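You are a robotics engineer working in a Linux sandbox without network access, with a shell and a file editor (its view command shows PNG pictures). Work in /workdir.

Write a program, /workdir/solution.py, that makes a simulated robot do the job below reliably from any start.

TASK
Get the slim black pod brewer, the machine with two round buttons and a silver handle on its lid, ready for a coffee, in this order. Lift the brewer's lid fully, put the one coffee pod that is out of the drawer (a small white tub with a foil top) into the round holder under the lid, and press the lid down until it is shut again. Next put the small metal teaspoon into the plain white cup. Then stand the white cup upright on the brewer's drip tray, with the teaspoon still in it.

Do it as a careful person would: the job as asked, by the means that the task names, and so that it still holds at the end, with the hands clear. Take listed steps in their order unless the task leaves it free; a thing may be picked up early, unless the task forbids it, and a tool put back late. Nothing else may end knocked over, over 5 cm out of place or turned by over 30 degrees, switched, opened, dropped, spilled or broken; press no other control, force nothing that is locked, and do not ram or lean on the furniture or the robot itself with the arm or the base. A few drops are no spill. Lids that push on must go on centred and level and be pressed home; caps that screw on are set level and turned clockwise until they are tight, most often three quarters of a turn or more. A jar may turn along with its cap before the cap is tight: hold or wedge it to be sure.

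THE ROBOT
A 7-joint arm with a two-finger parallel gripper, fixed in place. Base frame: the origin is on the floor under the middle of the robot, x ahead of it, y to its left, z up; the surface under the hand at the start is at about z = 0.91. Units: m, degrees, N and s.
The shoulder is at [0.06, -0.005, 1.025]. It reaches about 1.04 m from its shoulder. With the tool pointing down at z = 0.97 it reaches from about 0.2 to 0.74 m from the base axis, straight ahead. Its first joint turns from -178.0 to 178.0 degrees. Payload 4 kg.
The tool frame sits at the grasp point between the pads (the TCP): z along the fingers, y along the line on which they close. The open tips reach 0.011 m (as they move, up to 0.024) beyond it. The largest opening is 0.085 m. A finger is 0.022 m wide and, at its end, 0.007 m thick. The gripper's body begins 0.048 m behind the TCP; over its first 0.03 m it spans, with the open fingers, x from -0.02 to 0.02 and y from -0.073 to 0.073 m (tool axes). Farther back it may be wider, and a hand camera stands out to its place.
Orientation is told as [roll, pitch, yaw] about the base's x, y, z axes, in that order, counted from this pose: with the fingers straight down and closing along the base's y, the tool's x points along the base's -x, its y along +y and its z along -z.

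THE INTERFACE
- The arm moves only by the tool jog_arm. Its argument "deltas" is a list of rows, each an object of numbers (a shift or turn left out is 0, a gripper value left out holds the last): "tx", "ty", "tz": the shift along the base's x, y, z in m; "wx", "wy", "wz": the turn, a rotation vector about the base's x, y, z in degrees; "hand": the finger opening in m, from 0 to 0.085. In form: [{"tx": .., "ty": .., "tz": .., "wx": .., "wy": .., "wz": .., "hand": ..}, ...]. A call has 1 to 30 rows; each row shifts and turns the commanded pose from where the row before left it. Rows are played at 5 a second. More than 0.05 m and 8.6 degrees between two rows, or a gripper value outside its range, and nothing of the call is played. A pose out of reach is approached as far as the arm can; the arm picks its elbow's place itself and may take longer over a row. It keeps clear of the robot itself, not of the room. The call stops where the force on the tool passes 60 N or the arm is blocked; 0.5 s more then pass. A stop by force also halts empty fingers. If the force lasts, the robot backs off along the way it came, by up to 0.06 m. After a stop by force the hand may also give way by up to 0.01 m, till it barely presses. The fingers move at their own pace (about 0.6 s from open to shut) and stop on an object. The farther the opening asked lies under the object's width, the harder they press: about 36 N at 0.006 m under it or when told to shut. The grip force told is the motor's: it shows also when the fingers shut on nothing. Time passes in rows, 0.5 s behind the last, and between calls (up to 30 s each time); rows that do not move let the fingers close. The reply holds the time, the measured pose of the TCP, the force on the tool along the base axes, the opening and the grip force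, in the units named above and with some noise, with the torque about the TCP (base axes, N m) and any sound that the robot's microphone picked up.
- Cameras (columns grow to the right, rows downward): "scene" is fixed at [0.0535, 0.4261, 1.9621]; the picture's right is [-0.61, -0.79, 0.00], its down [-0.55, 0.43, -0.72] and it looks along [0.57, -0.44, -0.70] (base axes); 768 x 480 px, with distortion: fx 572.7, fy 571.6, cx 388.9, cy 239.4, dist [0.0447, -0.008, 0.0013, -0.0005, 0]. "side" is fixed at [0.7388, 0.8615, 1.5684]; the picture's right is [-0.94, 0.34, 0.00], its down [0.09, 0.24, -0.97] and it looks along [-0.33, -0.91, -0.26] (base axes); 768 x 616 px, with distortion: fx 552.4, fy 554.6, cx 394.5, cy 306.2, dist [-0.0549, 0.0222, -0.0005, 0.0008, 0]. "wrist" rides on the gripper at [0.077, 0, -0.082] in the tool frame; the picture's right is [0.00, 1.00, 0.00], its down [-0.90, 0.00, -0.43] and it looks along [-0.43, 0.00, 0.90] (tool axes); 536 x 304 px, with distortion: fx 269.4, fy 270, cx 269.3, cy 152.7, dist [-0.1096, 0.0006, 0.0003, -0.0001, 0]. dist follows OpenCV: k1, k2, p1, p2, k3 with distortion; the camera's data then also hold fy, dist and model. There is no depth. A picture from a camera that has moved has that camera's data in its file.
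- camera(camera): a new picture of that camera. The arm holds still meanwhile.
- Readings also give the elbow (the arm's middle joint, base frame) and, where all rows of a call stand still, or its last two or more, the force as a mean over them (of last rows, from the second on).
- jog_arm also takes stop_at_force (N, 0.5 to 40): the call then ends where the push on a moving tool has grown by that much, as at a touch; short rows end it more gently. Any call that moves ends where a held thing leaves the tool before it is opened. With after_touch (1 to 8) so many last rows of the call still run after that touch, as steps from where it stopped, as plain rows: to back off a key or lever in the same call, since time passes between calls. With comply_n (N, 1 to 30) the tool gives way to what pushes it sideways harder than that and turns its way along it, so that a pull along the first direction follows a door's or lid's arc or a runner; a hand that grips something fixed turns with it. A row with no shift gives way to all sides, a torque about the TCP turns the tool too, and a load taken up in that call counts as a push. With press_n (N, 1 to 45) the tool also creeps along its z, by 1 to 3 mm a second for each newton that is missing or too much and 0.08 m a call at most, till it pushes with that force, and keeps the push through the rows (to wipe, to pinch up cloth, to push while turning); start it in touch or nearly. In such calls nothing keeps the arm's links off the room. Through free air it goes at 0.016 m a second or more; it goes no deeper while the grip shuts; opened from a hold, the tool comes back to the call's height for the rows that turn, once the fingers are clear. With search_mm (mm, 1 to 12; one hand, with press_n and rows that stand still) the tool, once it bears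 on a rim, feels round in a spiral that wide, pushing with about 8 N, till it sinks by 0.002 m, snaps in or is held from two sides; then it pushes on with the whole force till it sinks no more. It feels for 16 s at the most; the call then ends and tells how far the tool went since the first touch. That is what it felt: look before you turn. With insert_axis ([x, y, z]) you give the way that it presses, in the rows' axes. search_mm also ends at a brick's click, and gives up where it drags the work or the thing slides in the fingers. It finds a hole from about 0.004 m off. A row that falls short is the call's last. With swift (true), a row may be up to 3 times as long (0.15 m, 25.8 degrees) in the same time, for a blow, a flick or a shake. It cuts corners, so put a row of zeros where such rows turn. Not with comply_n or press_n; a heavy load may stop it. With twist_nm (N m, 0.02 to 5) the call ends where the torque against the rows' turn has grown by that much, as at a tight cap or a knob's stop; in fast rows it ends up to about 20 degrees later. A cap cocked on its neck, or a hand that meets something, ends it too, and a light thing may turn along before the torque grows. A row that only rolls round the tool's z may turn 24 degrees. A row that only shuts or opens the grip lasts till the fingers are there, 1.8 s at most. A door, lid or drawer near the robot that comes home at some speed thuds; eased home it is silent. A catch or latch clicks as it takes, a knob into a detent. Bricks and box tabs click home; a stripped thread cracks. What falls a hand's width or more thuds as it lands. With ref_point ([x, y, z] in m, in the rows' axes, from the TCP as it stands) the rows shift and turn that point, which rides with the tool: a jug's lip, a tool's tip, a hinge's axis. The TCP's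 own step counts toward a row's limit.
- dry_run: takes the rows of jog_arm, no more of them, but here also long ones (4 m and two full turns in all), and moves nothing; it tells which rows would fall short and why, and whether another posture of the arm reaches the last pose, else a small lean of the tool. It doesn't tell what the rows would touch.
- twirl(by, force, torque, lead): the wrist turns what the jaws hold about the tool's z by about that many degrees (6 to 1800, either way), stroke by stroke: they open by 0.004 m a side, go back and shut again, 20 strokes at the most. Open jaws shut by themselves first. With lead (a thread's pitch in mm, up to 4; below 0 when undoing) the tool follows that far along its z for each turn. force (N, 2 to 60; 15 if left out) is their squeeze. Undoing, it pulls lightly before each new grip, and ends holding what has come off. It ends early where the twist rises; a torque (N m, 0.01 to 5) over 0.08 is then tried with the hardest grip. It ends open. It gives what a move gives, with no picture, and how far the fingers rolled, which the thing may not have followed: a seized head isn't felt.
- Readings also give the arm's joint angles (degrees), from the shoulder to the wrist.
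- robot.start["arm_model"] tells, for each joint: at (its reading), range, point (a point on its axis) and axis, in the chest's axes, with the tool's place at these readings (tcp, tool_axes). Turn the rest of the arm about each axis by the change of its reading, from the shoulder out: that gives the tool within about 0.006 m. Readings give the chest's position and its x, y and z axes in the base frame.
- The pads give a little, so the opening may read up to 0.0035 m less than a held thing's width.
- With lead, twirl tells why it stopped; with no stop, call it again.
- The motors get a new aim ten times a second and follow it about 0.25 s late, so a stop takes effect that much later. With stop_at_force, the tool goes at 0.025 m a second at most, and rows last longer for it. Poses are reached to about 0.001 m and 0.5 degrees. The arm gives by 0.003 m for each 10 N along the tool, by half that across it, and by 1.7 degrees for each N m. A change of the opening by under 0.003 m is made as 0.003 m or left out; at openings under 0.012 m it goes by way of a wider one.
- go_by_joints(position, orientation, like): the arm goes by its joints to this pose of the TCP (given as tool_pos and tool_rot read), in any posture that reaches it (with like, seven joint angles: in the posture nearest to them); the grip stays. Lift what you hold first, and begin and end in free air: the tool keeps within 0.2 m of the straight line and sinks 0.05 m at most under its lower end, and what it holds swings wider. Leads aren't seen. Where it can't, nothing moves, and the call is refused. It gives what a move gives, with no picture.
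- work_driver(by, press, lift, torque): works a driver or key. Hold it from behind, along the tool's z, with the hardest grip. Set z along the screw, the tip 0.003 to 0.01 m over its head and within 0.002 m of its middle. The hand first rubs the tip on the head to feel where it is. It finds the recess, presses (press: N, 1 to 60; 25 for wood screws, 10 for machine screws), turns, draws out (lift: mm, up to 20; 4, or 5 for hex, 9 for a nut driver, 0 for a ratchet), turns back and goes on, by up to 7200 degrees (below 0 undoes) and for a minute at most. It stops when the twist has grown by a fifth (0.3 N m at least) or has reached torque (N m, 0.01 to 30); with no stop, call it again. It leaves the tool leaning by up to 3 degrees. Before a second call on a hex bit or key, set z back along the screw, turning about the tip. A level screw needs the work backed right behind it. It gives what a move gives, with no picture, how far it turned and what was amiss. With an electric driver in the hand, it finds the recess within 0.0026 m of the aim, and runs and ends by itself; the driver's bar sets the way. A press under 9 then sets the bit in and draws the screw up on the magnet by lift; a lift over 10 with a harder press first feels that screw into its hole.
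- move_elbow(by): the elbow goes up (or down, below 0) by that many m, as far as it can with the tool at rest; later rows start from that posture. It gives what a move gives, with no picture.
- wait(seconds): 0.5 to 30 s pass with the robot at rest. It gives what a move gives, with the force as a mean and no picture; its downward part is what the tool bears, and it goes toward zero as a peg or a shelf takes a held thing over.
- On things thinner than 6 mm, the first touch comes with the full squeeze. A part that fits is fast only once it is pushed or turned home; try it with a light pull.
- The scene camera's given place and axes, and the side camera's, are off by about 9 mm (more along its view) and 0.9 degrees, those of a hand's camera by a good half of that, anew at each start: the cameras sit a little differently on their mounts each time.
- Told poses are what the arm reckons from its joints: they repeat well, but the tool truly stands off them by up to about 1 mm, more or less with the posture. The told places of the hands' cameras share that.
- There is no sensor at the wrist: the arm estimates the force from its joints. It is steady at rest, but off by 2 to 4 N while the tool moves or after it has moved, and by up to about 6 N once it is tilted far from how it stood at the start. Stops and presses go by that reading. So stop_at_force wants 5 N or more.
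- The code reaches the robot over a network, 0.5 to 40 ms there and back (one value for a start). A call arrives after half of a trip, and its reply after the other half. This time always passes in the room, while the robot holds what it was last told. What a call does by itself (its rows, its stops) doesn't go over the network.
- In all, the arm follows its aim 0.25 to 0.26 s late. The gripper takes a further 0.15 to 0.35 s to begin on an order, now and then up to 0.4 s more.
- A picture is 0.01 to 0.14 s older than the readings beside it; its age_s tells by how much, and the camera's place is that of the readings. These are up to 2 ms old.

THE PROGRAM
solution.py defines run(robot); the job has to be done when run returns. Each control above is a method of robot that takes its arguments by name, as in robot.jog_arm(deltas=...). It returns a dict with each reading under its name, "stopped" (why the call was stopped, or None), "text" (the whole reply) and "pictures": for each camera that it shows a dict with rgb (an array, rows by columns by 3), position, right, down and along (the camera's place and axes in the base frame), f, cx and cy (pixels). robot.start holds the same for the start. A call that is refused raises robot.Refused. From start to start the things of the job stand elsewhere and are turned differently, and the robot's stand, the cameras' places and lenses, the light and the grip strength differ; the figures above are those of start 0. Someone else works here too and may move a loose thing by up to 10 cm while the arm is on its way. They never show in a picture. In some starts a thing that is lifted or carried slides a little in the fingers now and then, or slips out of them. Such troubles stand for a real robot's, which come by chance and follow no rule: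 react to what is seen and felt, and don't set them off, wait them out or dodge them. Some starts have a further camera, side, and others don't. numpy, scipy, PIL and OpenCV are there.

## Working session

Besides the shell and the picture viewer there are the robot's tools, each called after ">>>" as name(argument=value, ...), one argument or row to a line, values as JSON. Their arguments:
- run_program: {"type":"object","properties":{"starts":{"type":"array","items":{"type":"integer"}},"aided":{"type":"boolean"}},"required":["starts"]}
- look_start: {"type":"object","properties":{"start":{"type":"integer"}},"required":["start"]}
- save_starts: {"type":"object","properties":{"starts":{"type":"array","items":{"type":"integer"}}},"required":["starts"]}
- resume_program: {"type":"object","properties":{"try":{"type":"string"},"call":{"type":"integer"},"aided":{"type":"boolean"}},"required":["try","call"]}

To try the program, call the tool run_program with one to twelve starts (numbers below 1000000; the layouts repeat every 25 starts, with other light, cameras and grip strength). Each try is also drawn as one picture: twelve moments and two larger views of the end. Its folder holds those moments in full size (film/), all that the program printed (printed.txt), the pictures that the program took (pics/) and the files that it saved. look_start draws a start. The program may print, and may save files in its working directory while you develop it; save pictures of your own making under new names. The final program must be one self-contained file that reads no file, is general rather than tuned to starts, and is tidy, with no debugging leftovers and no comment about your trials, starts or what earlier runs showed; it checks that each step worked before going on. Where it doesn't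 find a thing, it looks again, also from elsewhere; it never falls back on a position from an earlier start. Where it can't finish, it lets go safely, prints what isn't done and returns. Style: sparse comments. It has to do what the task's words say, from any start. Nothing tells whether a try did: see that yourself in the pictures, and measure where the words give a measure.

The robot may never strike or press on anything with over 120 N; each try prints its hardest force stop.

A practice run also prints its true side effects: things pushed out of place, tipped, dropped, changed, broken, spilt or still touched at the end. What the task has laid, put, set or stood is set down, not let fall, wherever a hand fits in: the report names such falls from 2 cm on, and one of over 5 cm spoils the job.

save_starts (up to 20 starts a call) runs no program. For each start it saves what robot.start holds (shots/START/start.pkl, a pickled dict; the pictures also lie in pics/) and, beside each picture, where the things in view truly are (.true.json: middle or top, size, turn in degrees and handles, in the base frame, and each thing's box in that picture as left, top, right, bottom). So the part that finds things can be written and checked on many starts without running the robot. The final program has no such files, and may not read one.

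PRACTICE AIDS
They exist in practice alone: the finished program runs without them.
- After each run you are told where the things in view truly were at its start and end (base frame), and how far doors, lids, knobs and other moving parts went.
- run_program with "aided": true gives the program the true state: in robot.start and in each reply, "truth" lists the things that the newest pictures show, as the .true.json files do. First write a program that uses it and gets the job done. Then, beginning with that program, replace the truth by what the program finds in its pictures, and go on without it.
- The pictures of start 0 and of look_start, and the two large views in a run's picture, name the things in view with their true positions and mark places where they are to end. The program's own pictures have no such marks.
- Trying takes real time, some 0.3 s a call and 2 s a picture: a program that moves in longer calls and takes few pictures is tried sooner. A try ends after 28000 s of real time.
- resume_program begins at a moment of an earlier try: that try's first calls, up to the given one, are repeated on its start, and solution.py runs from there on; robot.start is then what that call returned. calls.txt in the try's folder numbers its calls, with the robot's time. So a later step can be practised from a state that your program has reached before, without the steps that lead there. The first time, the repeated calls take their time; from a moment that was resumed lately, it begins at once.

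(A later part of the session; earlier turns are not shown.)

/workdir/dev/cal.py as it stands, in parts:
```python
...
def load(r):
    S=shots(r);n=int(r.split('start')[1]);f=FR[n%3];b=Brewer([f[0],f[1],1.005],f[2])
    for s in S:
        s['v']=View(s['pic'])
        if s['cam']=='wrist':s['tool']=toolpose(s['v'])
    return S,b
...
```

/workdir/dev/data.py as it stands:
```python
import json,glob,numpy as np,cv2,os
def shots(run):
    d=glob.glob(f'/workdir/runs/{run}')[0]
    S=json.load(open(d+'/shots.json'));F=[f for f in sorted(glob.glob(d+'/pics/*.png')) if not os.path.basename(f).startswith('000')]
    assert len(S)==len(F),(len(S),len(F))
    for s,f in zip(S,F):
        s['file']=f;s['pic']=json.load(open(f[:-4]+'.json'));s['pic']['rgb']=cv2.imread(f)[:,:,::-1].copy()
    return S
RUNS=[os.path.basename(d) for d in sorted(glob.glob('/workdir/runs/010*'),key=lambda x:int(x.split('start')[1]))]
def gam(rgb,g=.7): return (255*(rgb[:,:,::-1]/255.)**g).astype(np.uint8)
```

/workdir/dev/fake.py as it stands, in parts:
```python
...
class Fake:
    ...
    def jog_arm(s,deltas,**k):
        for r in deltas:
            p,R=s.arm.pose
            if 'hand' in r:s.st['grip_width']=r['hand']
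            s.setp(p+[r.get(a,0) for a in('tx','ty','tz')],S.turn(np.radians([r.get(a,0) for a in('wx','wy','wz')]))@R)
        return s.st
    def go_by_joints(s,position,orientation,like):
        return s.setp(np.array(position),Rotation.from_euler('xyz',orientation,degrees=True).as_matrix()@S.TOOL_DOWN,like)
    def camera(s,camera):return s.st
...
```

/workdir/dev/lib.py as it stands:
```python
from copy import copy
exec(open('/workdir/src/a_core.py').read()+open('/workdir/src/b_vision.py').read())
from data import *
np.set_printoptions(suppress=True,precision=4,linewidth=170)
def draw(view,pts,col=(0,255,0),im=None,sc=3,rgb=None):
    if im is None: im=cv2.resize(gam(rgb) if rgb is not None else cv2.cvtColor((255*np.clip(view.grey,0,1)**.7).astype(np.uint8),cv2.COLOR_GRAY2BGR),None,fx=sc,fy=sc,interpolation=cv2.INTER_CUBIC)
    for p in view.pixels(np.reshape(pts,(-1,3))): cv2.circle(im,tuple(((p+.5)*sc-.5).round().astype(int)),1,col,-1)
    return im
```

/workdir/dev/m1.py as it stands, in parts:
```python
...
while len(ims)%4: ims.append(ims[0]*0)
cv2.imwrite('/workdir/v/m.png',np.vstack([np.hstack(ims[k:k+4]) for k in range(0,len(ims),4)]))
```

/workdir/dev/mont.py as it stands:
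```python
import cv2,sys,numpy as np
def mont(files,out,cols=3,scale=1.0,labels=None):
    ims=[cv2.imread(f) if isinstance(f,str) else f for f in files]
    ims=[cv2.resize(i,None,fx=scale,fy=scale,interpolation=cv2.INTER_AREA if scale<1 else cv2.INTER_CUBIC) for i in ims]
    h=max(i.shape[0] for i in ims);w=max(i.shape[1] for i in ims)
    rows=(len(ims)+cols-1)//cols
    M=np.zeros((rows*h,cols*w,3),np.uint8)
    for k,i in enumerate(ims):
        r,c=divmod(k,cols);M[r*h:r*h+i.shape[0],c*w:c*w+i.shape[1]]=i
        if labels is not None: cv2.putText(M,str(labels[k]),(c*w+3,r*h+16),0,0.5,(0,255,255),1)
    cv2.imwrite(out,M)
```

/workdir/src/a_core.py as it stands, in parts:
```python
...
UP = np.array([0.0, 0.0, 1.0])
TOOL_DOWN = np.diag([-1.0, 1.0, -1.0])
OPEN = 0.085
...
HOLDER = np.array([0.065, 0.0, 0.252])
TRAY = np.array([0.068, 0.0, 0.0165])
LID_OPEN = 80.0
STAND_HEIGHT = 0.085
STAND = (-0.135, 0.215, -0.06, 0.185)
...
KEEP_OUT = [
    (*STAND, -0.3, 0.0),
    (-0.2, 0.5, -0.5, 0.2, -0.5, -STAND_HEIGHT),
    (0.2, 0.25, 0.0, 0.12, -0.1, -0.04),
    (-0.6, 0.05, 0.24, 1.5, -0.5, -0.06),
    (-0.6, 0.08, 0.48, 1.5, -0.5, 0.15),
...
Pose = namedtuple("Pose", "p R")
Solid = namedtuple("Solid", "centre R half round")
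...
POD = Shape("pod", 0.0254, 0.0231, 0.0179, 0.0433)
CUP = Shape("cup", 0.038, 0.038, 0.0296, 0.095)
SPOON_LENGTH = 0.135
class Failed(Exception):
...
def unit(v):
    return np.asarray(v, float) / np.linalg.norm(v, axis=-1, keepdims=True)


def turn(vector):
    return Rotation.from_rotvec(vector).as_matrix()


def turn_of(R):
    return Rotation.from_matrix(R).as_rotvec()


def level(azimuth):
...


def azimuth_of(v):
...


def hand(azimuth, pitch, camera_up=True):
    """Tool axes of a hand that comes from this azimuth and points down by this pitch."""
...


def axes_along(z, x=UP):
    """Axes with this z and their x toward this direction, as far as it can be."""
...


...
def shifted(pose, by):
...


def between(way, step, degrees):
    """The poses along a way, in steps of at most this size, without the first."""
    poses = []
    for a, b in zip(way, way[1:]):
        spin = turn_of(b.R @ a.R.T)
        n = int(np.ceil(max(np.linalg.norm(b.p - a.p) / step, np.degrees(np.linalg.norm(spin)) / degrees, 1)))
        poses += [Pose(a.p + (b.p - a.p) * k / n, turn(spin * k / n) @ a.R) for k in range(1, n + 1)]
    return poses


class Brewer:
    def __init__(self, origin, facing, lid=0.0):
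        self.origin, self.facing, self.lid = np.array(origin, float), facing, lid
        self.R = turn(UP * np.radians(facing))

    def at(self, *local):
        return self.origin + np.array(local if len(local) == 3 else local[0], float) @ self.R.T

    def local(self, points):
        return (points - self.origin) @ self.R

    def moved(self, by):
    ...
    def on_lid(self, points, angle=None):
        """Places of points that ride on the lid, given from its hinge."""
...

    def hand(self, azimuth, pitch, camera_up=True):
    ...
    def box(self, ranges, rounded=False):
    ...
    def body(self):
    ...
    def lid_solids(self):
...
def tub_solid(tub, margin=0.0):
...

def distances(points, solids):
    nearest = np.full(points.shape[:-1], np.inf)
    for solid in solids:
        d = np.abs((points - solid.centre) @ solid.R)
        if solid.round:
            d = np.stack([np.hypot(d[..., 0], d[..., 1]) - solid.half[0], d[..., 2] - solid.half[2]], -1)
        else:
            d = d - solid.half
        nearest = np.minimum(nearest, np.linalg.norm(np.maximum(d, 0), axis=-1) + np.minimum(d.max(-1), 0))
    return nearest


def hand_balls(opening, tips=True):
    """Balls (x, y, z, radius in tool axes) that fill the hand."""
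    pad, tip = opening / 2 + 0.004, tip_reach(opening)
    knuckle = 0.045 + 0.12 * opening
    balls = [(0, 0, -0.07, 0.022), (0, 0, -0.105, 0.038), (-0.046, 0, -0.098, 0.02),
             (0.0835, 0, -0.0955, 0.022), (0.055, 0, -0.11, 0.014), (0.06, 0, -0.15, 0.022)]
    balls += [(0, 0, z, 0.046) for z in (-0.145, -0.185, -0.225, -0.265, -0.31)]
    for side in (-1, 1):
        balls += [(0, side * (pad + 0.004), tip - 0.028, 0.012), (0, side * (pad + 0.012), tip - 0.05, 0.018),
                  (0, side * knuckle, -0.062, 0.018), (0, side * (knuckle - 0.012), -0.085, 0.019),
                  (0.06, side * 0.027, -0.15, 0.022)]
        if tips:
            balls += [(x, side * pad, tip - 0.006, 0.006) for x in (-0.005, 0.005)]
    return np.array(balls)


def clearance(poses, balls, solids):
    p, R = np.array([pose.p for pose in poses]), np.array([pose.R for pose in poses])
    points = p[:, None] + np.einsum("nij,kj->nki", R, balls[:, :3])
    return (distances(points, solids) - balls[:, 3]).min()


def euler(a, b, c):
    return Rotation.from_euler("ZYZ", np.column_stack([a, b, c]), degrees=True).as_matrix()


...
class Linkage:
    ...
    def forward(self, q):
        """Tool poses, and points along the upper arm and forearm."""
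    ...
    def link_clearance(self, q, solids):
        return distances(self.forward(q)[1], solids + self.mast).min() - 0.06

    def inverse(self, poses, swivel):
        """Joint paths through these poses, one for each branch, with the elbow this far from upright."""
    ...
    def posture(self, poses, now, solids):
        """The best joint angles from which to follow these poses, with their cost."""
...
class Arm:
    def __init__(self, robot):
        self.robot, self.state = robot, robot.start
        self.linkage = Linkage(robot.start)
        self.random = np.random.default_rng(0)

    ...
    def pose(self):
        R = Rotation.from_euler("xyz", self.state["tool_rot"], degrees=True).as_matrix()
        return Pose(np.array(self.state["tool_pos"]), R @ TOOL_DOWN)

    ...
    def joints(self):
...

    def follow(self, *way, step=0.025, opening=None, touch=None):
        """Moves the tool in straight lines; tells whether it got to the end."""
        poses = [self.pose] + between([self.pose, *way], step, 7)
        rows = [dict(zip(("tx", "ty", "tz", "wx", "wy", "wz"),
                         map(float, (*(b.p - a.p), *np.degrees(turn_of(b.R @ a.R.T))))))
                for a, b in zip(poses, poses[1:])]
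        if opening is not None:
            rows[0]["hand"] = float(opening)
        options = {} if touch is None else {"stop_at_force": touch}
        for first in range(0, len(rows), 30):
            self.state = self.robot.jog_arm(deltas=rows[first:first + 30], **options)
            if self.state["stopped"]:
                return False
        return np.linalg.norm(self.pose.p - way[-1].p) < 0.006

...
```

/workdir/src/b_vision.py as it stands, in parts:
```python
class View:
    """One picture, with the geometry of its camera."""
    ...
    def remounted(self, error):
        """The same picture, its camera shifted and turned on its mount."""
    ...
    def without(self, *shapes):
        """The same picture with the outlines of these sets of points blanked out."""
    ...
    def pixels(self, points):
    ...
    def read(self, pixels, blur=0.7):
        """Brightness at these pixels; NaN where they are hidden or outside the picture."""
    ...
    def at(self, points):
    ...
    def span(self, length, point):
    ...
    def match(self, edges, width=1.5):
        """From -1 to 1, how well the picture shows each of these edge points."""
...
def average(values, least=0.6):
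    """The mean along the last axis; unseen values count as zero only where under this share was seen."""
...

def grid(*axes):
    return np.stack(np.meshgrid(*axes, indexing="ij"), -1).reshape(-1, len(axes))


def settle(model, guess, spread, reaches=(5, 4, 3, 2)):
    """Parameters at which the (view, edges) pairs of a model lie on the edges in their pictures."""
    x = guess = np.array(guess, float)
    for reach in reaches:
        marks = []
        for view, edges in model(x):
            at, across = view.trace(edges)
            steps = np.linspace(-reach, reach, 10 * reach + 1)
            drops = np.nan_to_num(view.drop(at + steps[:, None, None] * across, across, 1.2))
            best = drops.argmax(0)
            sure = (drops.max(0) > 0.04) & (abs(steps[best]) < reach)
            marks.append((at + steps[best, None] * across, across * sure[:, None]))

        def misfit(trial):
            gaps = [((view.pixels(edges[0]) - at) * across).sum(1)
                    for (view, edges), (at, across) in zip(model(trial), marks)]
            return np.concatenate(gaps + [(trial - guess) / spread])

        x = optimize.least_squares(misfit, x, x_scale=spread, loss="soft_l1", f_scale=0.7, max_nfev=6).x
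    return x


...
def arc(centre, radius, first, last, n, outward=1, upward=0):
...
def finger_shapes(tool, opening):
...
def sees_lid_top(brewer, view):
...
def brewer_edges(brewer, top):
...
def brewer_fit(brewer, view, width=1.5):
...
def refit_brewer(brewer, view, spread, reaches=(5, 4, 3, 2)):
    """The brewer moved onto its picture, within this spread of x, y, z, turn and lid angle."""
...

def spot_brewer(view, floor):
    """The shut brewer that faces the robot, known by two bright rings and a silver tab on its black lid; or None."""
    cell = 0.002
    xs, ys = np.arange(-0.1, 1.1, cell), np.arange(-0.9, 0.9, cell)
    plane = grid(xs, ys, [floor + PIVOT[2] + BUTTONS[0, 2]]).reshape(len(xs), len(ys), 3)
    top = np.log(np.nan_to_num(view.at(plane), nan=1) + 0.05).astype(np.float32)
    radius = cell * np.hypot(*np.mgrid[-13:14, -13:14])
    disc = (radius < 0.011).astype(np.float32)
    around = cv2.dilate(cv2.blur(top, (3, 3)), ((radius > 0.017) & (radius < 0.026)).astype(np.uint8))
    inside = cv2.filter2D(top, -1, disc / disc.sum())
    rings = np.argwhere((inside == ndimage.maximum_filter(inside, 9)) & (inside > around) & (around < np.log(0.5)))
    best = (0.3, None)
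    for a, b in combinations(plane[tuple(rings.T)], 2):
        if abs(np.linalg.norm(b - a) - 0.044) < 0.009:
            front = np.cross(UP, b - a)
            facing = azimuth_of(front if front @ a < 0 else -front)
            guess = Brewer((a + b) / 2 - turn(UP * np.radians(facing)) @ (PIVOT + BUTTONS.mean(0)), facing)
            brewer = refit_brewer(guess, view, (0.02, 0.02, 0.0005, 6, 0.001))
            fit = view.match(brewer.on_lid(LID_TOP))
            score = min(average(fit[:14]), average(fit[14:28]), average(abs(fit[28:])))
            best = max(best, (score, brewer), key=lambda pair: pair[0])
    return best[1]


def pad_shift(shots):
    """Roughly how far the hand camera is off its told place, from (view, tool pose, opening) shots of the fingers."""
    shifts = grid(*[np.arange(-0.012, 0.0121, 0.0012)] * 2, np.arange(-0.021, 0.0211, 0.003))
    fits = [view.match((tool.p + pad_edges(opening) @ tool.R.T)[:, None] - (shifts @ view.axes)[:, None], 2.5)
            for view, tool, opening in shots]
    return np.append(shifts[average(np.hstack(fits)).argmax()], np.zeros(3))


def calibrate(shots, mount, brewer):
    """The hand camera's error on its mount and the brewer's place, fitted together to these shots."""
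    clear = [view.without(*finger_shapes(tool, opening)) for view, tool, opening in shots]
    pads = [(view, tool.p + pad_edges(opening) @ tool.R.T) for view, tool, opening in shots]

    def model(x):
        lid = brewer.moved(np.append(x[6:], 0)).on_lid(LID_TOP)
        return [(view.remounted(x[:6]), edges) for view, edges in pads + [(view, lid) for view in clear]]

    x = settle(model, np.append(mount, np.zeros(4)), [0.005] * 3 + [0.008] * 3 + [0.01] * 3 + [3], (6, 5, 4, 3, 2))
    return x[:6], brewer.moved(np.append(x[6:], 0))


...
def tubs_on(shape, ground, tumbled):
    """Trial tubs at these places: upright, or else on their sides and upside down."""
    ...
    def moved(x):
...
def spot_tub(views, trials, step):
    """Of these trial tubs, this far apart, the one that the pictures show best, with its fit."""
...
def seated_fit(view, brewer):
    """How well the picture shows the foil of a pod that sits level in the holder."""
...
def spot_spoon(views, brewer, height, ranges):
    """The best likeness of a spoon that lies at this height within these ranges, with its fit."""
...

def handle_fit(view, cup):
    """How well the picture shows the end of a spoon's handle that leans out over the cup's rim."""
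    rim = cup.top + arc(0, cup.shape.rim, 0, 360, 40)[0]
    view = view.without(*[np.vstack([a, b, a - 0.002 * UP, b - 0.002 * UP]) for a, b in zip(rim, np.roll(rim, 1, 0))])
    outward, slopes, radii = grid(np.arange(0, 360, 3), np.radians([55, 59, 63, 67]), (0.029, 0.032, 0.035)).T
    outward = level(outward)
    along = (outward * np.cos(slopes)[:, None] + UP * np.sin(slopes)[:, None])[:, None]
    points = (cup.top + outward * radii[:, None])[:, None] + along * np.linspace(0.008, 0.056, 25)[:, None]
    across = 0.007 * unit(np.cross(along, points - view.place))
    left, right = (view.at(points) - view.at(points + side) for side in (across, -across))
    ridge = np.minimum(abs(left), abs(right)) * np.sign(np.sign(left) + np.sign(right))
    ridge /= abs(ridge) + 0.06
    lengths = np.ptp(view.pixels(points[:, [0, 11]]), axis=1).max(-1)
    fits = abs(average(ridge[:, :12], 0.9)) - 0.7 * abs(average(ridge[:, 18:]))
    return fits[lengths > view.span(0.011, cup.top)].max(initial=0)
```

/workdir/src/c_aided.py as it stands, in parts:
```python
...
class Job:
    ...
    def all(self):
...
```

```bash
cd /workdir; python - <<'E'
p='src/a_core.py';s=open(p).read()
def rep(a,b):
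    global s
    assert a in s,a
    s=s.replace(a,b)
rep(s[s.index("def distances("):s.index("def hand_balls(")],'''def distance(points, solid):
    d = np.abs((points - solid.centre) @ solid.R)
    if solid.round:
        d = np.stack([np.hypot(d[..., 0], d[..., 1]) - solid.half[0], d[..., 2] - solid.half[2]], -1)
    else:
        d = d - solid.half
    return np.linalg.norm(np.maximum(d, 0), axis=-1) + np.minimum(d.max(-1), 0)


''')
rep("def hand_balls(opening, tips=True):","def hand_balls(opening):")
rep('''        if tips:
            balls += [(x''','''        balls += [(x''')
rep(s[s.index("def clearance("):s.index("def euler(")],'''def gaps(poses, balls, solids):
    """How far balls that ride on the tool stay from each solid (rows) at each pose (columns)."""
    p, R = np.array([pose.p for pose in poses]), np.array([pose.R for pose in poses])
    points = p[:, None] + np.einsum("nij,kj->nki", R, balls[:, :3])
    return np.array([(distance(points, solid) - balls[:, 3]).min(1) for solid in solids])


def keeps_off(poses, balls, solids, room):
    """Whether a path gains this much room from the solids as it leaves its ends."""
    gap = gaps(poses, balls, solids)
    travel = np.cumsum([0] + [np.linalg.norm(b.p - a.p) for a, b in zip(poses, poses[1:])])
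    at_ends = np.minimum(gap[:, :1] + 0.1 * travel, gap[:, -1:] + 0.1 * (travel[-1] - travel))
    return (gap > np.minimum(at_ends - 0.003, room)).all()


def way_out(pose, balls, solids):
    """Straight moves that take the hand from this pose into free air."""
    way = [pose]
    headings = [unit(d) for d in grid(*[(-1, 0, 1)] * 3) @ [-pose.R[:, 2], pose.R[:, 1], pose.R[:, 0]] if d.any()]
    for _ in range(4):
        now = gaps(way[-1:], balls, solids)
        best = (np.maximum(0.04 - now, 0).sum() - 0.004, None)
        for heading in headings:
            path = [shifted(way[-1], step * heading) for step in (0.01, 0.02, 0.03, 0.04)]
            gap = gaps(path, balls, solids)
            if (gap > np.minimum(now - 0.001, 0.02)).all():
                best = min(best, (np.maximum(0.04 - gap[:, -1], 0).sum(), path[-1]), key=lambda pair: pair[0])
        if best[1] is None:
            break
        way.append(best[1])
    return way


''')
rep("return distances(self.forward(q)[1], solids + self.mast).min() - 0.06","links = self.forward(q)[1]\n        return min(distance(links, solid).min() for solid in solids + self.mast) - 0.06")
rep('''    return poses


class Brewer''','''    return poses


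def along(way):
    return way[:1] + between(way, 0.02, 10)


def carried(tool, frame, goal):
    """The tool's pose once it has brought what it holds from this frame to the goal."""
    R = goal.R @ frame.R.T
    return Pose(goal.p + R @ (tool.p - frame.p), R @ tool.R)


class Brewer''')
rep('''def turn(vector):''','''def grid(*axes):
    return np.stack(np.meshgrid(*axes, indexing="ij"), -1).reshape(-1, len(axes))


def turn(vector):''')
rep('''        return best


class Arm''','''        return best

    def carries_on(self, poses, now, solids):
        """Whether the arm can follow these poses from where it is without a change of posture."""
        paths = [q for swivel in range(-60, 61, 15) for q in self.inverse(poses, swivel)]
        q = min(paths, key=lambda q: abs(q[0] - now)[[1, 3, 4, 5, 6]].max(), default=None)
        return (q is not None and abs(q[0] - now)[[1, 3, 4, 5, 6]].max() < 15 and abs(q[:, 5]).min() > 15
                and np.minimum(q - self.low, self.high - q)[1:, [1, 3, 4, 5, 6]].min() > 4
                and self.link_clearance(q, solids) > 0.03)


class Arm''')
i=s.index("    def follow(")
s=s[:i]+'''    def jog(self, way, step, **options):
        poses = [self.pose] + between([self.pose, *way], step, 7)
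        rows = [dict(zip(("tx", "ty", "tz", "wx", "wy", "wz"),
                         map(float, (*(b.p - a.p), *np.degrees(turn_of(b.R @ a.R.T))))))
                for a, b in zip(poses, poses[1:])]
        for first in range(0, len(rows), 30):
            self.state = self.robot.jog_arm(deltas=rows[first:first + 30], **options)
            if self.state["stopped"]:
                return

    def follow(self, *way, step=0.025):
        """Moves the tool in straight lines."""
        self.jog(way, step)
        off = np.linalg.norm(self.pose.p - way[-1].p), np.linalg.norm(turn_of(self.pose.R @ way[-1].R.T))
        if self.state["stopped"] or off[0] > 0.006 or off[1] > 0.07:
            raise Failed(self.state["stopped"] or "the arm fell short")

    def feel(self, goal, force=5):
        """Creeps toward the goal until the tool touches something; returns how much of the way is left."""
        self.jog([goal], 0.002, stop_at_force=force)
        return np.linalg.norm(self.pose.p - goal.p)

    def grip(self, opening):
        if opening != self.asked:
            self.asked = opening
            self.state = self.robot.jog_arm(deltas=[{"hand": float(opening)}])

    def holds(self):
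        return self.opening > self.asked + 0.0015 and self.state["grasp_force"] > 2

    def route(self, goal, balls, solids):
        """Joint angles to pass on the way to the goal, clear of the solids."""
        linkage, start = self.linkage, self.joints

        def clear(*corners):
            q = np.vstack([np.linspace(a, b, int(abs(b - a).max() / 4) + 2) for a, b in zip(corners, corners[1:])])
            return keeps_off(linkage.forward(q)[0], balls, solids, 0.03) and linkage.link_clearance(q, solids) > 0.015

        if clear(start, goal):
            return [start, goal]
        for spread in (5, 10, 20, 35):
            share = self.random.uniform(0.1, 0.9, (200, 1))
            vias = np.clip(start + share * (goal - start) + self.random.normal(0, spread, (200, 7)),
                           linkage.low + 5, linkage.high - 5)
            for via in vias[gaps(linkage.forward(vias)[0], balls, solids).min(0) > 0.03]:
                if clear(start, via, goal):
                    return [start, via, goal]
        raise Failed("the arm has no free way")

    def swing(self, pose, goal, balls, solids):
        """Goes to a pose through free air by the joints."""
        corners = self.route(goal, balls, solids)
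        stops = np.vstack([np.linspace(a, b, int(abs(b - a).max() / 50) + 2)[1:] for a, b in zip(corners, corners[1:])])
        for q, stop in zip(stops, self.linkage.forward(stops)[0][:-1] + [pose]):
            angles = Rotation.from_matrix(stop.R @ TOOL_DOWN).as_euler("xyz", degrees=True)
            self.state = self.robot.go_by_joints(position=stop.p.tolist(), orientation=angles.tolist(), like=q.tolist())
            if self.state["stopped"]:
                raise Failed(self.state["stopped"])

    def reach(self, way, solids):
        """Goes to the start of a way, in a posture in which the arm can follow the rest of it."""
        balls = hand_balls(self.opening)
        if (keeps_off(along([self.pose, way[0]]), balls, solids, 0.015)
                and self.linkage.carries_on(along([self.pose] + way), self.joints, solids)):
            return self.follow(way[0], step=0.035)
        for entry in (way_out(way[0], balls, solids)[::-1], way[:1]):
            goal = self.linkage.posture(along(entry + way[1:]), self.joints, solids)[1]
            if goal is not None:
                break
        else:
            raise Failed("it is out of reach")
        leave = way_out(self.pose, balls, solids)
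        if leave[1:]:
            self.jog(leave[1:], 0.03)
        self.swing(entry[0], goal, balls, solids)
        if entry[1:]:
            self.follow(*entry[1:], step=0.03)


'''
rep("        self.robot, self.state = robot, robot.start\n","        self.robot, self.state, self.asked = robot, robot.start, OPEN\n")
open(p,'w').write(s)
p='src/b_vision.py';s=open(p).read()
rep(s[s.index("def grid("):s.index("def settle(")],"")
rep('''def spot_brewer(''','''def track_brewer(brewer, view):
    """The brewer near where it is expected, with its fit."""
    shifts = grid(*[np.linspace(-0.024, 0.024, 17)] * 2, [0], [0], [0])
    edges = brewer_edges(brewer, sees_lid_top(brewer, view))
    rough = brewer.moved(shifts[average(view.match(edges[:, None] + shifts[:, None, :3], 3)).argmax()])
    found = [refit_brewer(guess, view, (0.004, 0.004, 0.0003, 1, 3)) for guess in (brewer, rough)]
    return max(((brewer_fit(b, view), b) for b in found), key=lambda pair: pair[0])


def spot_brewer(''')
rep("[0.005] * 3 + [0.008] * 3 + [0.01] * 3 + [3]","[0.005] * 3 + [0.008] * 3 + [0.01, 0.01, 0.002, 3]")
i=s.index("def handle_fit(")
s=s[:i]+'''def handle_fit(views, cup):
    """How well the pictures show the end of a spoon's handle that leans out over the cup's rim."""
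    rim = cup.top + arc(0, cup.shape.rim, 0, 360, 40)[0]
    rim = [np.vstack([a, b, a - 0.002 * UP, b - 0.002 * UP]) for a, b in zip(rim, np.roll(rim, 1, 0))]
    azimuths, slopes, radii = grid(np.arange(0, 360, 3), np.radians([55, 59, 63, 67]), (0.029, 0.032, 0.035)).T
    outward = level(azimuths)
    lean = (outward * np.cos(slopes)[:, None] + UP * np.sin(slopes)[:, None])[:, None]
    points = (cup.top + outward * radii[:, None])[:, None] + lean * np.linspace(0.008, 0.056, 25)[:, None]
    fits = []
    for view in (view.without(*rim) for view in views):
        across = 0.007 * unit(np.cross(lean, points - view.place))
        left, right = (view.at(points) - view.at(points + side) for side in (across, -across))
        ridge = np.minimum(abs(left), abs(right)) * np.sign(np.sign(left) + np.sign(right))
        ridge /= abs(ridge) + 0.06
        fits.append(abs(average(ridge[:, :12], 0.9)) - 0.7 * abs(average(ridge[:, 18:])))
    return np.sort(fits, 0)[-2:].mean(0).max()


'''
open(p,'w').write(s)
E
cat > src/c_job.py <<'E'
# Places of the hand in the brewer's frame from which it looks: x, y, z, azimuth, pitch.
FROM_AFAR = (0.27, 0.05, 0.36, 15, 22)
AT_SHUT_LID = [(0.2, 0.04, 0.26, 15, 12), (0.18, 0.0, 0.31, 5, 25)]
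AT_HOLDER = [(0.19, 0.0, 0.36, 5, 10), (0.16, 0.03, 0.36, 20, 18)]
AT_TUBS = [(0.25, 0.11, 0.15, 5, 15), (0.235, 0.02, 0.125, 0, 12), (0.2, 0.14, 0.2, 5, 28),
           (0.1, 0.16, 0.19, 0, 35), (0.33, 0.03, 0.2, 10, 40)]
AT_SPOON = [(0.2, 0.12, 0.19, 0, 30), (0.1, 0.15, 0.18, 0, 35), (0.24, 0.03, 0.15, 5, 25), (0.33, 0.03, 0.2, 10, 40)]
SEARCHED = (-0.12, 0.32, -0.14, 0.18)

Plan = namedtuple("Plan", "cost fetch carry place load")
Grip = namedtuple("Grip", "rise back wide tight loose pitches")
GRIPS = {POD: Grip(0.0045, 0.008, 0.07, 0.037, 0.05, (12, 4, 24, 36)),
         CUP: Grip(-0.025, 0.003, OPEN, 0.068, OPEN, (5, 0, 14))}
SPOON_GRIP = Grip(0, 0, 0.034, 0.0, 0.025, (73, 65, 85, 100))


def apart(a, b):
    """How far the ends of two sightings of a thing lie from each other."""
    if isinstance(a, Spoon):
        return max(np.linalg.norm(a.end - b.end + (a.along - b.along) * d) for d in (0.02, 0.06))
    return max(np.linalg.norm(a.top - b.top - (a.axis - b.axis) * d) for d in (0, a.shape.height / 2))


def load_balls(points, frame, tool):
    local = (frame.p + points @ frame.R.T - tool.p) @ tool.R
    return np.column_stack([local, np.zeros(len(local))])


class Job:
    def __init__(self, robot):
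        self.robot, self.arm = robot, Arm(robot)
        self.mount = np.zeros(6)
        self.brewer = self.cup = self.held = None
        self.lid_angles = [0]
        self.spoon_in_cup = False
        self.lid_force = 8

    def solids(self, cup=True):
        solids = [self.brewer.box(ranges) for ranges in KEEP_OUT] + self.brewer.body()
        solids += [solid for angle in self.lid_angles for solid in self.brewer.lid_solids(angle)]
        if cup and self.cup:
            solids.append(tub_solid(self.cup))
            if self.spoon_in_cup:
                solids.append(Solid(self.cup.top + 0.017 * UP, np.eye(3), np.array([0.05, 0.05, 0.017]), True))
        return solids

    def shot(self):
        return View(self.robot.camera(camera="wrist")["pictures"]["wrist"]), self.arm.pose, self.arm.opening

    def look(self):
        view, tool, opening = self.shot()
        return view.remounted(self.mount).without(*finger_shapes(tool, opening))

    def stand_at(self, x, y, z, azimuth, pitch):
        self.arm.reach([Pose(self.brewer.at(x, y, z), self.brewer.hand(azimuth, pitch))], self.solids())

    def looks_from(self, places):
        for place in places:
            try:
                self.stand_at(*place)
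            except (Failed, self.robot.Refused):
                continue
            self.arm.grip(OPEN)
            yield self.look()

    def uncovered(self, view, cup=True):
        """The view without what the brewer's head and the cup hide of the stand."""
        hiding = self.brewer.body()[4:] + ([tub_solid(self.cup, 0.003)] if cup and self.cup else [])
        return view.without(*map(solid_shape, hiding))

    def overviews(self):
        """Pictures in which to seek the brewer: from the fixed cameras, then from the hand, raised and turned about."""
        fixed = [name for name in ("scene", "side") if name in self.robot.start["pictures"]]
        for name in fixed:
            yield View(self.robot.camera(camera=name)["pictures"][name])
        tool = self.arm.pose
        azimuth = azimuth_of(tool.p)
        self.arm.follow(Pose(0.33 * level(azimuth) + 1.36 * UP, tool.R), step=0.04)
        for name in fixed:
            yield View(self.robot.camera(camera=name)["pictures"][name])
        counter = [Solid(np.zeros(3), np.eye(3), np.array([2, 2, 1.2]), False)]
        for heading in azimuth + np.array([25, 50, 0, -30]):
            self.arm.reach([Pose(0.42 * level(heading) + 1.42 * UP, hand(heading + 180, 30))], counter)
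            yield self.look()

    def find_brewer(self):
        self.brewer = next(filter(None, (spot_brewer(view, STAND_TOP) for view in self.overviews())), None)
        if not self.brewer:
            raise Failed("it is not in sight")
        x, _, z = self.brewer.local(self.arm.pose.p)
        if x < 0.12 and z < 0.3:
            self.arm.follow(shifted(self.arm.pose, self.brewer.R @ [0.12 - x, 0.05, max(0.21 - z, 0)]), step=0.04)
        self.stand_at(*FROM_AFAR)
        shots = []
        for opening in (OPEN, 0):
            self.arm.grip(opening)
            shots.append(self.shot())
        self.mount = pad_shift(shots)
        seen = spot_brewer(shots[0][0].remounted(self.mount), STAND_TOP)
        if not seen:
            raise Failed("the hand camera does not show it")
        self.mount, self.brewer = calibrate(shots, self.mount, seen)
        fit, cup = self.spot([shots[1][0].remounted(self.mount).without(*finger_shapes(*shots[1][1:]))], CUP)
        self.cup = cup if fit > 0.4 else None
        for place in AT_SHUT_LID:
            self.stand_at(*place)
            shots.append(self.shot())
        self.mount, self.brewer = calibrate(shots, self.mount, self.brewer)
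        if brewer_fit(self.brewer, shots[-1][0].remounted(self.mount)) < 0.4:
            raise Failed("its lid does not look as it should")

    def see_lid(self, angle):
        """Finds the brewer anew with its lid at about this angle; returns the view, or None if the lid is elsewhere."""
        for view in self.looks_from(AT_HOLDER if angle else AT_SHUT_LID[::-1]):
            fit, brewer = track_brewer(Brewer(self.brewer.origin, self.brewer.facing, angle), view)
            if fit > 0.4:
                self.brewer, self.lid_angles = brewer, [brewer.lid]
                return view
        return None

    def lift_lid(self):
        brewer, R = self.brewer, self.brewer.hand(15, 0)
        way = [Pose(brewer.on_lid([0.139, 0, -0.028], angle) - R @ [0.011, 0, 0.024], R)
               for angle in np.linspace(0, LID_OPEN + 1.5, 21)]
        way = [shifted(way[0], -0.012 * UP - 0.04 * R[:, 2]), shifted(way[0], -0.012 * UP), *way,
               shifted(way[-1], -0.09 * R[:, 2])]
        self.arm.grip(0)
        self.arm.reach(way, self.solids())
        self.lid_angles = [0, 20, 40, 60, LID_OPEN]
        self.arm.follow(*way[1:], step=0.02)
        if not self.see_lid(LID_OPEN) or self.brewer.lid < LID_OPEN - 2.5:
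            self.see_lid(0)
            raise Failed("it is not fully up")

    def load_pod(self):
        if self.holder_state() == "empty":
            pod = self.find_tub(POD)[0]
            self.move(pod, lambda seen: self.tub_plans(seen, HOLDER + 0.009 * UP, 0.05), GRIPS[POD], 0.022)
            if self.holder_state() == "loaded":
                return
            raise Failed("it does not sit level in the holder")
        if self.holder_state() == "askew":
            self.tap_pod()
        if self.holder_state() != "loaded":
            raise Failed("it does not sit level in the holder")

    def holder_state(self):
        view = self.see_lid(LID_OPEN)
        if not view or self.brewer.lid < LID_OPEN - 4:
            self.lid_angles = [0, 20, 40, 60, LID_OPEN]
            self.lift_lid()
            view = self.look()
        if seated_fit(view, self.brewer) > 0.52:
            return "loaded"
        inside = view.at(self.brewer.at(HOLDER + grid(*[np.linspace(-0.018, 0.018, 9)] * 2, [0])))
        return "askew" if (inside > 0.4).mean() > 0.2 else "empty"

    def tap_pod(self):
        R = self.brewer.hand(5, 35)
        way = [Pose(self.brewer.at(HOLDER + height * UP) - 0.024 * R[:, 2], R) for height in (0.06, 0.04, 0.006)]
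        self.arm.grip(0)
        self.arm.reach(way, self.solids())
        self.arm.follow(way[1])
        self.arm.feel(way[2])
        self.arm.follow(way[0])

    def shut_lid(self):
        brewer = self.brewer
        self.arm.grip(0)
        if max(self.lid_angles) > 35:
            R = brewer.hand(80, 5)
            hook = [Pose(brewer.on_lid([0.151, 0, -0.02 + gap], angle) - 0.009 * brewer.R[:, 0] - 0.018 * R[:, 2], R)
                    for angle, gap in [(LID_OPEN, 0.012)] + [(angle, 0) for angle in range(75, 29, -5)]]
            way = [shifted(hook[0], -0.08 * R[:, 2]), *hook, shifted(hook[-1], 0.04 * UP)]
            self.arm.reach(way, self.solids())
            self.lid_angles = [0, 20, 40, 60, LID_OPEN]
            self.arm.follow(*way[1:], step=0.02)
            self.lid_angles = [0, 15, 30]
        R = brewer.hand(20, 20)
        way = [Pose(brewer.on_lid([0.143, 0, -0.02], angle) + R @ [0.011, 0, -0.024], R) for angle in (45, 35, 25, 15, 7, -4)]
        self.arm.reach(way, self.solids())
        for force in (self.lid_force + 4, self.lid_force):
            self.arm.follow(*way[1:-1], step=0.015)
            break
        self.arm.feel(way[-1], self.lid_force)
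        self.arm.follow(shifted(way[-2], 0.01 * UP - 0.03 * R[:, 2]))
        self.lid_angles = [0, 20, 40, 60, LID_OPEN]
        if not self.see_lid(0):
            self.see_lid(LID_OPEN)
            raise Failed("it has not come down")
        if self.brewer.lid > 1.5:
            self.lid_force = min(1.7 * self.lid_force, 40)
            raise Failed("it is not quite shut")

    def spot(self, views, shape, like=None):
        """The tub of this shape that the views show best, with its fit; posed like an earlier sighting, if given."""
        step = 0.007
        x, y = grid(np.arange(*SEARCHED[:2], step), np.arange(*SEARCHED[2:], step)).T
        ground = self.brewer.ground(x, y)[(x > 0.02) | (abs(y) > 0.075)]
        views = [self.uncovered(view, shape is POD) for view in views]
        if like:
            return spot_tub(views, tubs_on(shape, ground, [like.axis]), step)
        best = spot_tub(views, tubs_on(shape, ground, [UP]), step)
        if best[0] < SURE[shape] and len(views) > 1:
            fit, tub = spot_tub(views, tubs_on(shape, ground, tumbled_axes(shape)), step)
            if fit > best[0] + 0.04:
                return fit, tub
        return best

    def find_tub(self, shape):
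        views = []
        for view in self.looks_from(AT_TUBS):
            views.append(view)
            if len(views) > 1:
                fit, tub = self.spot(views[-2:], shape)
                if fit > 0.55:
                    return tub, views
        raise Failed(f"the {shape.name} is not in sight")

    def find_spoon(self):
        views = []
        for view in self.looks_from(AT_SPOON):
            views.append(self.uncovered(view))
            surfaces = [(0, STAND), (TRAY[2], (0, 0.13, -0.06, 0.06)), (-STAND_HEIGHT, (0.215, 0.35, -0.15, 0.2))]
            for height, ranges in surfaces[:len(views) - 1]:
                fit, spoon = spot_spoon(views[-2:], self.brewer, height + 0.002, ranges)
                if fit > 0.75:
                    return spoon
        raise Failed("the teaspoon is not in sight")

    def see_again(self, thing, least):
        view = self.look()
        if isinstance(thing, Spoon):
            x, y, z = self.brewer.local(thing.end + thing.along * SPOON_LENGTH / 2)
            fit, seen = spot_spoon([self.uncovered(view)], self.brewer, z, (x - 0.03, x + 0.03, y - 0.03, y + 0.03))
        else:
            fit, seen = self.spot([view], thing.shape, thing)
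        if fit < least:
            raise Failed("it is no longer where it was seen")
        return seen

    def tub_plans(self, tub, place, above):
        """Ways to take a tub and lower it, upright and from this much above, till its top is at this place."""
        brewer, shape, grip = self.brewer, tub.shape, GRIPS[tub.shape]
        outline = np.vstack([arc(0, shape.shoulder, 0, 360, 10)[0], arc(-shape.height * UP, shape.foot, 0, 360, 8)[0]])
        lying = abs(tub.axis[2]) < 0.7
        axes = axes_along(tub.axis, UP if lying else brewer.R[:, 0])
        low = brewer.local(tub.top + outline @ axes.T)[:, 2].min()
        x, y, _ = brewer.local(tub.top)
        for azimuth, pitch, camera_up in product((5, 20, -10, 35, -25, 55, 80), grip.pitches, (True, False)[:1 + lying]):
            frame = Pose(tub.top, axes @ turn(UP * np.radians(azimuth)))
            R = frame.R @ hand(0, pitch, camera_up)
            grasp = Pose(tub.top + grip.rise * tub.axis - grip.back * R[:, 2], R)
            lifted = shifted(frame, UP * (0.09 - low if lying else max(0.008 + TRAY[2] - low, 0.006)))
            for heading, out in product((5, 25, 50), (0, max(0.17 - x, 0.03))):
                upright = brewer.R @ turn(UP * np.radians(heading))
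                over = Pose(brewer.at(place + above * UP), upright)
                front = Pose(brewer.at(0.165, place[1], place[2] + above), upright)
                way = [lifted, shifted(lifted, out * brewer.R[:, 0]), front, over]
                yield Plan(0.004 * abs(azimuth - 5) + 0.004 * heading + 0.01 * abs(pitch - grip.pitches[0]) + out,
                           [shifted(grasp, -0.065 * R[:, 2]), grasp], [carried(grasp, frame, pose) for pose in way],
                           [carried(grasp, frame, Pose(brewer.at(place + d * UP), upright)) for d in (min(above, 0.018), -0.01)],
                           load_balls(outline, frame, grasp))

    def spoon_plans(self, spoon):
        """Ways to take the spoon by its handle and to stand it in the cup, bowl first."""
        brewer = self.brewer
        frame = Pose(spoon.end + SPOON_LENGTH * spoon.along, axes_along(UP, spoon.along))
        outline = np.array([(-x, y * side, 0) for x, y in ((0, 0), (0.02, 0.014), (0.05, 0), (0.08, 0), (0.135, 0))
                            for side in (-1, 1)])
        for pitch, camera_up, hold in product(SPOON_GRIP.pitches, (False, True), (0.029, 0.018, 0.04)):
            R = hand(azimuth_of(spoon.along), pitch, camera_up)
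            lower = -R[:, 0] * np.sign(R[2, 0])
            grasp = Pose(spoon.end + hold * spoon.along - 0.002 * UP - 0.023 * R[:, 2] - 0.008 * lower, R)
            for heading, aside in product((90, 60, 120, 30), (0.01, 0.03)):
                tipped = turn(UP * np.radians(brewer.facing + heading)) @ turn([0, np.radians(63), 0])
                way = [carried(grasp, frame, Pose(self.cup.top + UP * rise + level(brewer.facing + heading) * out, tipped))
                       for rise, out in ((0.018, 0), (0.028 - CUP.height, 0.011), (0.012 - CUP.height, 0.014))]
                high = shifted(grasp, UP * (self.cup.top[2] + 0.012 - spoon.end[2]) + aside * brewer.R[:, 1])
                half = between([high, way[0]], 1, 180)[0]
                half = Pose((high.p + half.p) / 2 + 0.035 * UP, turn(turn_of(half.R @ R.T) / 2) @ R)
                yield Plan(0.01 * abs(pitch - 73) + 0.3 * camera_up + 15 * abs(hold - 0.029) + 0.004 * abs(heading - 90) + aside,
                           [shifted(grasp, -0.075 * R[:, 2]), shifted(grasp, 0.012 * UP)],
                           [shifted(grasp, 0.025 * UP), high, half, way[0]], way[1:], load_balls(outline, frame, grasp))

    def choose(self, plans, grip, solids):
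        """The plan that best keeps its distance from the solids and suits the arm."""
        wide, tight = hand_balls(grip.wide), hand_balls(grip.tight + 0.006)
        best = (np.inf, None)
        for plan in sorted(plans):
            if plan.cost > best[0]:
                break
            gap = gaps(along(plan.fetch), wide, solids).min(1)
            if gap.min() > 0.001:
                gap = np.min([gap, gaps(along(plan.carry), np.vstack([tight, plan.load]), solids).min(1),
                              gaps(plan.place[:1], tight, solids)[:, 0]], 0)
            cost = plan.cost + 40 * np.maximum(0.015 - gap, 0).sum()
            if gap.min() > 0.001 and cost < best[0]:
                cost += 0.3 * self.arm.linkage.posture(along(plan.fetch + plan.carry + plan.place), self.arm.joints, solids)[0]
                best = min(best, (cost, plan), key=lambda pair: pair[0])
        if not best[1]:
            raise Failed("the hand cannot get at it")
        return best[1]
E
```

```text
(no output)
```

```bash
cd /workdir; grep -n "prepod" -A22 runs/010_start18/log.txt | cut -c1-150 | head -48; for r in 009_start0 009_start2; do ls runs/$r; grep -h "^pod\|^grip\|^carry\|dark roast\|pod brewer" runs/$r/printed.txt runs/$r/log.txt 2>/dev/null| cut -c1-110 | head -22; done
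```

```text
13:prepod 23.1 [0.157 0.007 0.079] w 0.07 0.0 q [  59.   40.    3.   89.   74.   87. -129.]   lid 80.0
14-       dark roast pod [0.037 0.001 0.038] -1 0 in tool [-0.015  0.005  0.126]
15-       dark roast pod [0.035 0.001 0.038] -1 0 in tool [-0.015  0.005  0.127]
16:prepod 24.2 [0.101 0.007 0.078] w 0.07 0.0 q [  54.   39.    4.   92.   78.   81. -129.]   lid 80.0
17-       dark roast pod [0.028 0.001 0.038] -1 0 in tool [-0.024  0.001  0.08 ]
18:prepod 24.9 [0.095 0.007 0.079] w 0.07 0.0 q [  54.   39.    5.   92.   78.   81. -130.]   lid 80.0
19-pod 26.4 [0.036 0.003 0.066] w 0.07 0.1 q [  48.   40.    7.   93.   83.   74. -131.]   lid 80.0
20-grip 28.2 [0.036 0.003 0.066] w 0.0416 16.9 q [  48.   40.    6.   93.   83.   74. -131.]   lid 80.0
21-carry 29.0 [0.037 0.001 0.077] w 0.0416 17.1 q [  49.   40.    7.   92.   82.   75. -130.]   lid 80.0
22-       dark roast pod [0.032 0.001 0.049] 0 1 in tool [-0.026 -0.001  0.013]
23-       pod brewer ((0.682, 0.133, 1.134), -136.0, 1)
24-carry 30.3 [0.12  0.014 0.098] w 0.0416 17.4 q [  56.   37.    4.   91.   76.   83. -127.]   lid 80.0
25-       dark roast pod [0.112 0.012 0.07 ] 0 1 in tool [-0.026 -0.001  0.014]
26-       pod brewer ((0.681, 0.134, 1.131), -136.0, 0)
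27-carry 32.8 [0.174 0.005 0.318] w 0.0412 18.0 q [ 62.  30.   4.  60.  75.  98. -92.]   lid 74.7
28-       dark roast pod [0.175 0.007 0.292] 4 30 in tool [-0.025  0.001  0.005]
29-carry 34.1 [0.074 0.003 0.318] w 0.0412 18.6 q [ 52.  27.   6.  65.  76.  86. -91.]   lid 74.7
30-       dark roast pod [0.075 0.004 0.292] 4 30 in tool [-0.026  0.001  0.004]
31-down 35.0 [0.071 0.004 0.295] w 0.042 22.1 q [ 52.  27.   6.  70.  77.  84. -97.]   lid 74.7
32-       dark roast pod [0.073 0.005 0.273] 4 36 in tool [-0.022  0.002  0.002]
33-       pod brewer ((0.68, 0.134, 1.131), -136.0, 1)
34-touch 36.4 [0.069 0.003 0.293] w 0.0428 22.5 q [ 52.  27.   6.  71.  77.  84. -98.] stopped in row 4: the force on the tool changed by as much as w
35-       dark roast pod [0.071 0.004 0.273] 3 40 in tool [-0.02   0.002  0.002]
36-       pod brewer ((0.68, 0.134, 1.131), -135.0, 0)
37-release 37.5 [0.069 0.002 0.293] w 0.05 0.0 q [ 52.  27.   6.  71.  77.  84. -98.]   lid 74.7
38-       dark roast pod [0.066 0.001 0.269] -5 53 in tool [-0.023 -0.     0.007]
39-away 39.0 [0.152 0.02  0.329] w 0.05 0.1 q [ 56.  22.   1.  58.  65.  94. -81.]   lid 74.7
40-       dark roast pod [ 0.062 -0.001  0.264] -20 62 in tool [-0.02  -0.006  0.111]
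calls.txt
film
film.png
pics
printed.txt
solution.py
       dark roast pod [0.091 0.    0.038] 0 0 in tool [-0.127  0.297  0.087]
       pod brewer ((0.679, 0.134, 1.131), -135.0, 0)
       dark roast pod [ 0.09  -0.001  0.039] 0 0 in tool [-0.366 -0.01  -0.015]
       dark roast pod [0.089 0.    0.038] 0 0 in tool [-0.231 -0.009  0.195]
       pod brewer ((0.679, 0.135, 1.131), -135.0, 0)
       dark roast pod [0.062 0.006 0.038] 0 0 in tool [-0.02   0.007  0.1  ]
       dark roast pod [0.059 0.006 0.038] 0 0 in tool [-0.019  0.008  0.103]
       dark roast pod [0.033 0.013 0.038] -1 0 in tool [-0.022  0.009  0.099]
pod 26.3 [0.041 0.013 0.065] w 0.0705 0.1 q [  49.   39.    7.   95.   82.   74. -132.]   lid 80.0
grip 27.5 [0.041 0.014 0.065] w 0.042 19.4 q [  49.   39.    7.   95.   82.   74. -132.]   lid 80.0
       dark roast pod [0.033 0.013 0.038] -2 0 in tool [-0.025 -0.     0.014]
carry 28.2 [0.04  0.013 0.075] w 0.042 20.1 q [  50.   39.    7.   94.   83.   76. -132.]   lid 80.0
       dark roast pod [0.031 0.013 0.048] -2 2 in tool [-0.025  0.     0.015]
       pod brewer ((0.68, 0.134, 1.131), -135.0, 0)
carry 29.5 [0.124 0.022 0.099] w 0.042 19.8 q [  57.   35.    4.   93.   76.   83. -128.]   lid 80.0
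       dark roast pod [0.115 0.021 0.071] -1 1 in tool [-0.025 -0.     0.015]
       pod brewer ((0.68, 0.135, 1.131), -135.0, 0)
carry 32.0 [0.172 0.001 0.317] w 0.0415 18.8 q [ 62.  30.   4.  61.  75.  97. -92.]   lid 79.9
       dark roast pod [0.17  0.002 0.291] 2 24 in tool [-0.025  0.001  0.007]
carry 33.3 [0.073 0.002 0.318] w 0.0415 18.7 q [ 52.  27.   6.  65.  76.  86. -91.]   lid 79.9
       dark roast pod [0.07  0.004 0.292] 2 24 in tool [-0.025  0.002  0.008]
       dark roast pod [0.069 0.003 0.272] 2 33 in tool [-0.021  0.003  0.005]
calls.txt
film
film.png
pics
printed.txt
solution.py
       dark roast pod [ 0.09  -0.     0.038] 0 0 in tool [0.045 0.339 0.087]
       pod brewer ((0.535, 0.425, 1.131), -90.0, 0)
       dark roast pod [ 0.09  -0.     0.038] 0 0 in tool [-0.368 -0.009 -0.016]
       dark roast pod [ 0.09  -0.     0.038] 0 0 in tool [-0.232 -0.009  0.194]
       dark roast pod [ 0.036 -0.004  0.038] -1 0 in tool [-0.014 -0.001  0.127]
pod 37.2 [ 0.043 -0.003  0.067] w 0.0704 0.0 q [  56.   35.  -23.  108.  105.   78. -138.]   lid 80.0
grip 38.5 [ 0.043 -0.003  0.067] w 0.0416 20.4 q [  56.   35.  -23.  108.  105.   78. -138.]   lid 80.0
carry 39.2 [ 0.045 -0.004  0.075] w 0.0416 20.5 q [  56.   34.  -23.  108.  106.   79. -138.]   lid 80.0
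       dark roast pod [ 0.037 -0.004  0.046] -1 1 in tool [-0.027  0.     0.013]
carry 40.5 [0.126 0.004 0.1  ] w 0.0416 20.4 q [  63.   29.  -27.  110.   95.   85. -135.]   lid 80.0
       dark roast pod [0.12  0.004 0.071] -1 1 in tool [-0.027  0.     0.013]
carry 42.8 [0.173 0.    0.317] w 0.0416 20.8 q [ 66.  14. -31.  86.  85.  91. -99.]   lid 79.9
       dark roast pod [ 0.166 -0.     0.288] -1 1 in tool [-0.027  0.     0.013]
carry 44.3 [0.072 0.    0.318] w 0.0416 20.0 q [ 56.  16. -26.  84.  87.  76. -96.]   lid 79.9
       dark roast pod [ 0.065 -0.     0.289] -1 1 in tool [-0.027  0.     0.013]
       dark roast pod [0.066 0.001 0.25 ] -1 1 in tool [-0.026  0.     0.013]
       dark roast pod [ 0.065 -0.     0.239] -1 1 in tool [-0.026 -0.     0.013]
       dark roast pod [ 0.066 -0.001  0.224] 4 0 in tool [-0.041 -0.001  0.015]
grip 107.2 [0.015 0.096 0.027] w 0.0101 36.4 q [  28.   30.    0.   72.  -16.   71. -113.]   lid -0.0
carry 109.5 [0.015 0.126 0.124] w 0.0101 36.6 q [  25.   27.    1.   58.  -16.   88. -114.]   lid -0.0
carry 111.1 [0.085 0.134 0.206] w 0.0101 36.7 q [  5.  11.  -3.  84. -50.  80. -92.]   lid -0.0
carry 112.6 [0.145 0.135 0.21 ] w 0.0101 36.7 q [ -5.   9.  -3. 114. -80.  86. -57.]   lid -0.0
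```

```bash
cd /workdir/dev; cat > t9.py <<'E'
from lib import *
import pickle
from mont import mont
from geo import start,truth
M=pickle.load(open('m3.pkl','rb'))
ims=[]
r='010_start10';S=shots(r)
for i in (18,26):
    s=S[i];t=s['truth']['pod brewer'];B=Brewer([*t['centre'][:2],1.005],t['yaw']-90)
    v=View(s['pic']).remounted(M[r]);P=np.vstack([B.at(arc(np.array([.065,0,z]),.054,0,360,60)[0]) for z in(.175,.195,.252)])
    ims.append(draw(v,P,rgb=s['pic']['rgb'],sc=1.5) if 0 else draw(v,P,rgb=s['pic']['rgb'],sc=2)[:, :800])
for n in (1,2):
    st=start(n);v=View(st['pictures']['side']);R=Rotation.from_euler("xyz", st["tool_rot"], degrees=True).as_matrix()@TOOL_DOWN;p=np.array(st['tool_pos'])
    im=cv2.resize(gam(st['pictures']['side']['rgb']),None,fx=5,fy=5,interpolation=cv2.INTER_CUBIC)
    for b in hand_balls(.085)[:7]:
        q=p+R@b[:3];cv2.circle(im,tuple((v.pixels(q)*5).astype(int)),int(5*v.span(b[3],q)),(0,255,0),1)
    c=(v.pixels(p+.08*UP)*5).astype(int);ims.append(im[c[1]-300:c[1]+300,c[0]-400:c[0]+400])
mont(ims,'/workdir/v/m.png',2)
E
python t9.py
```

```text
(no output)
```

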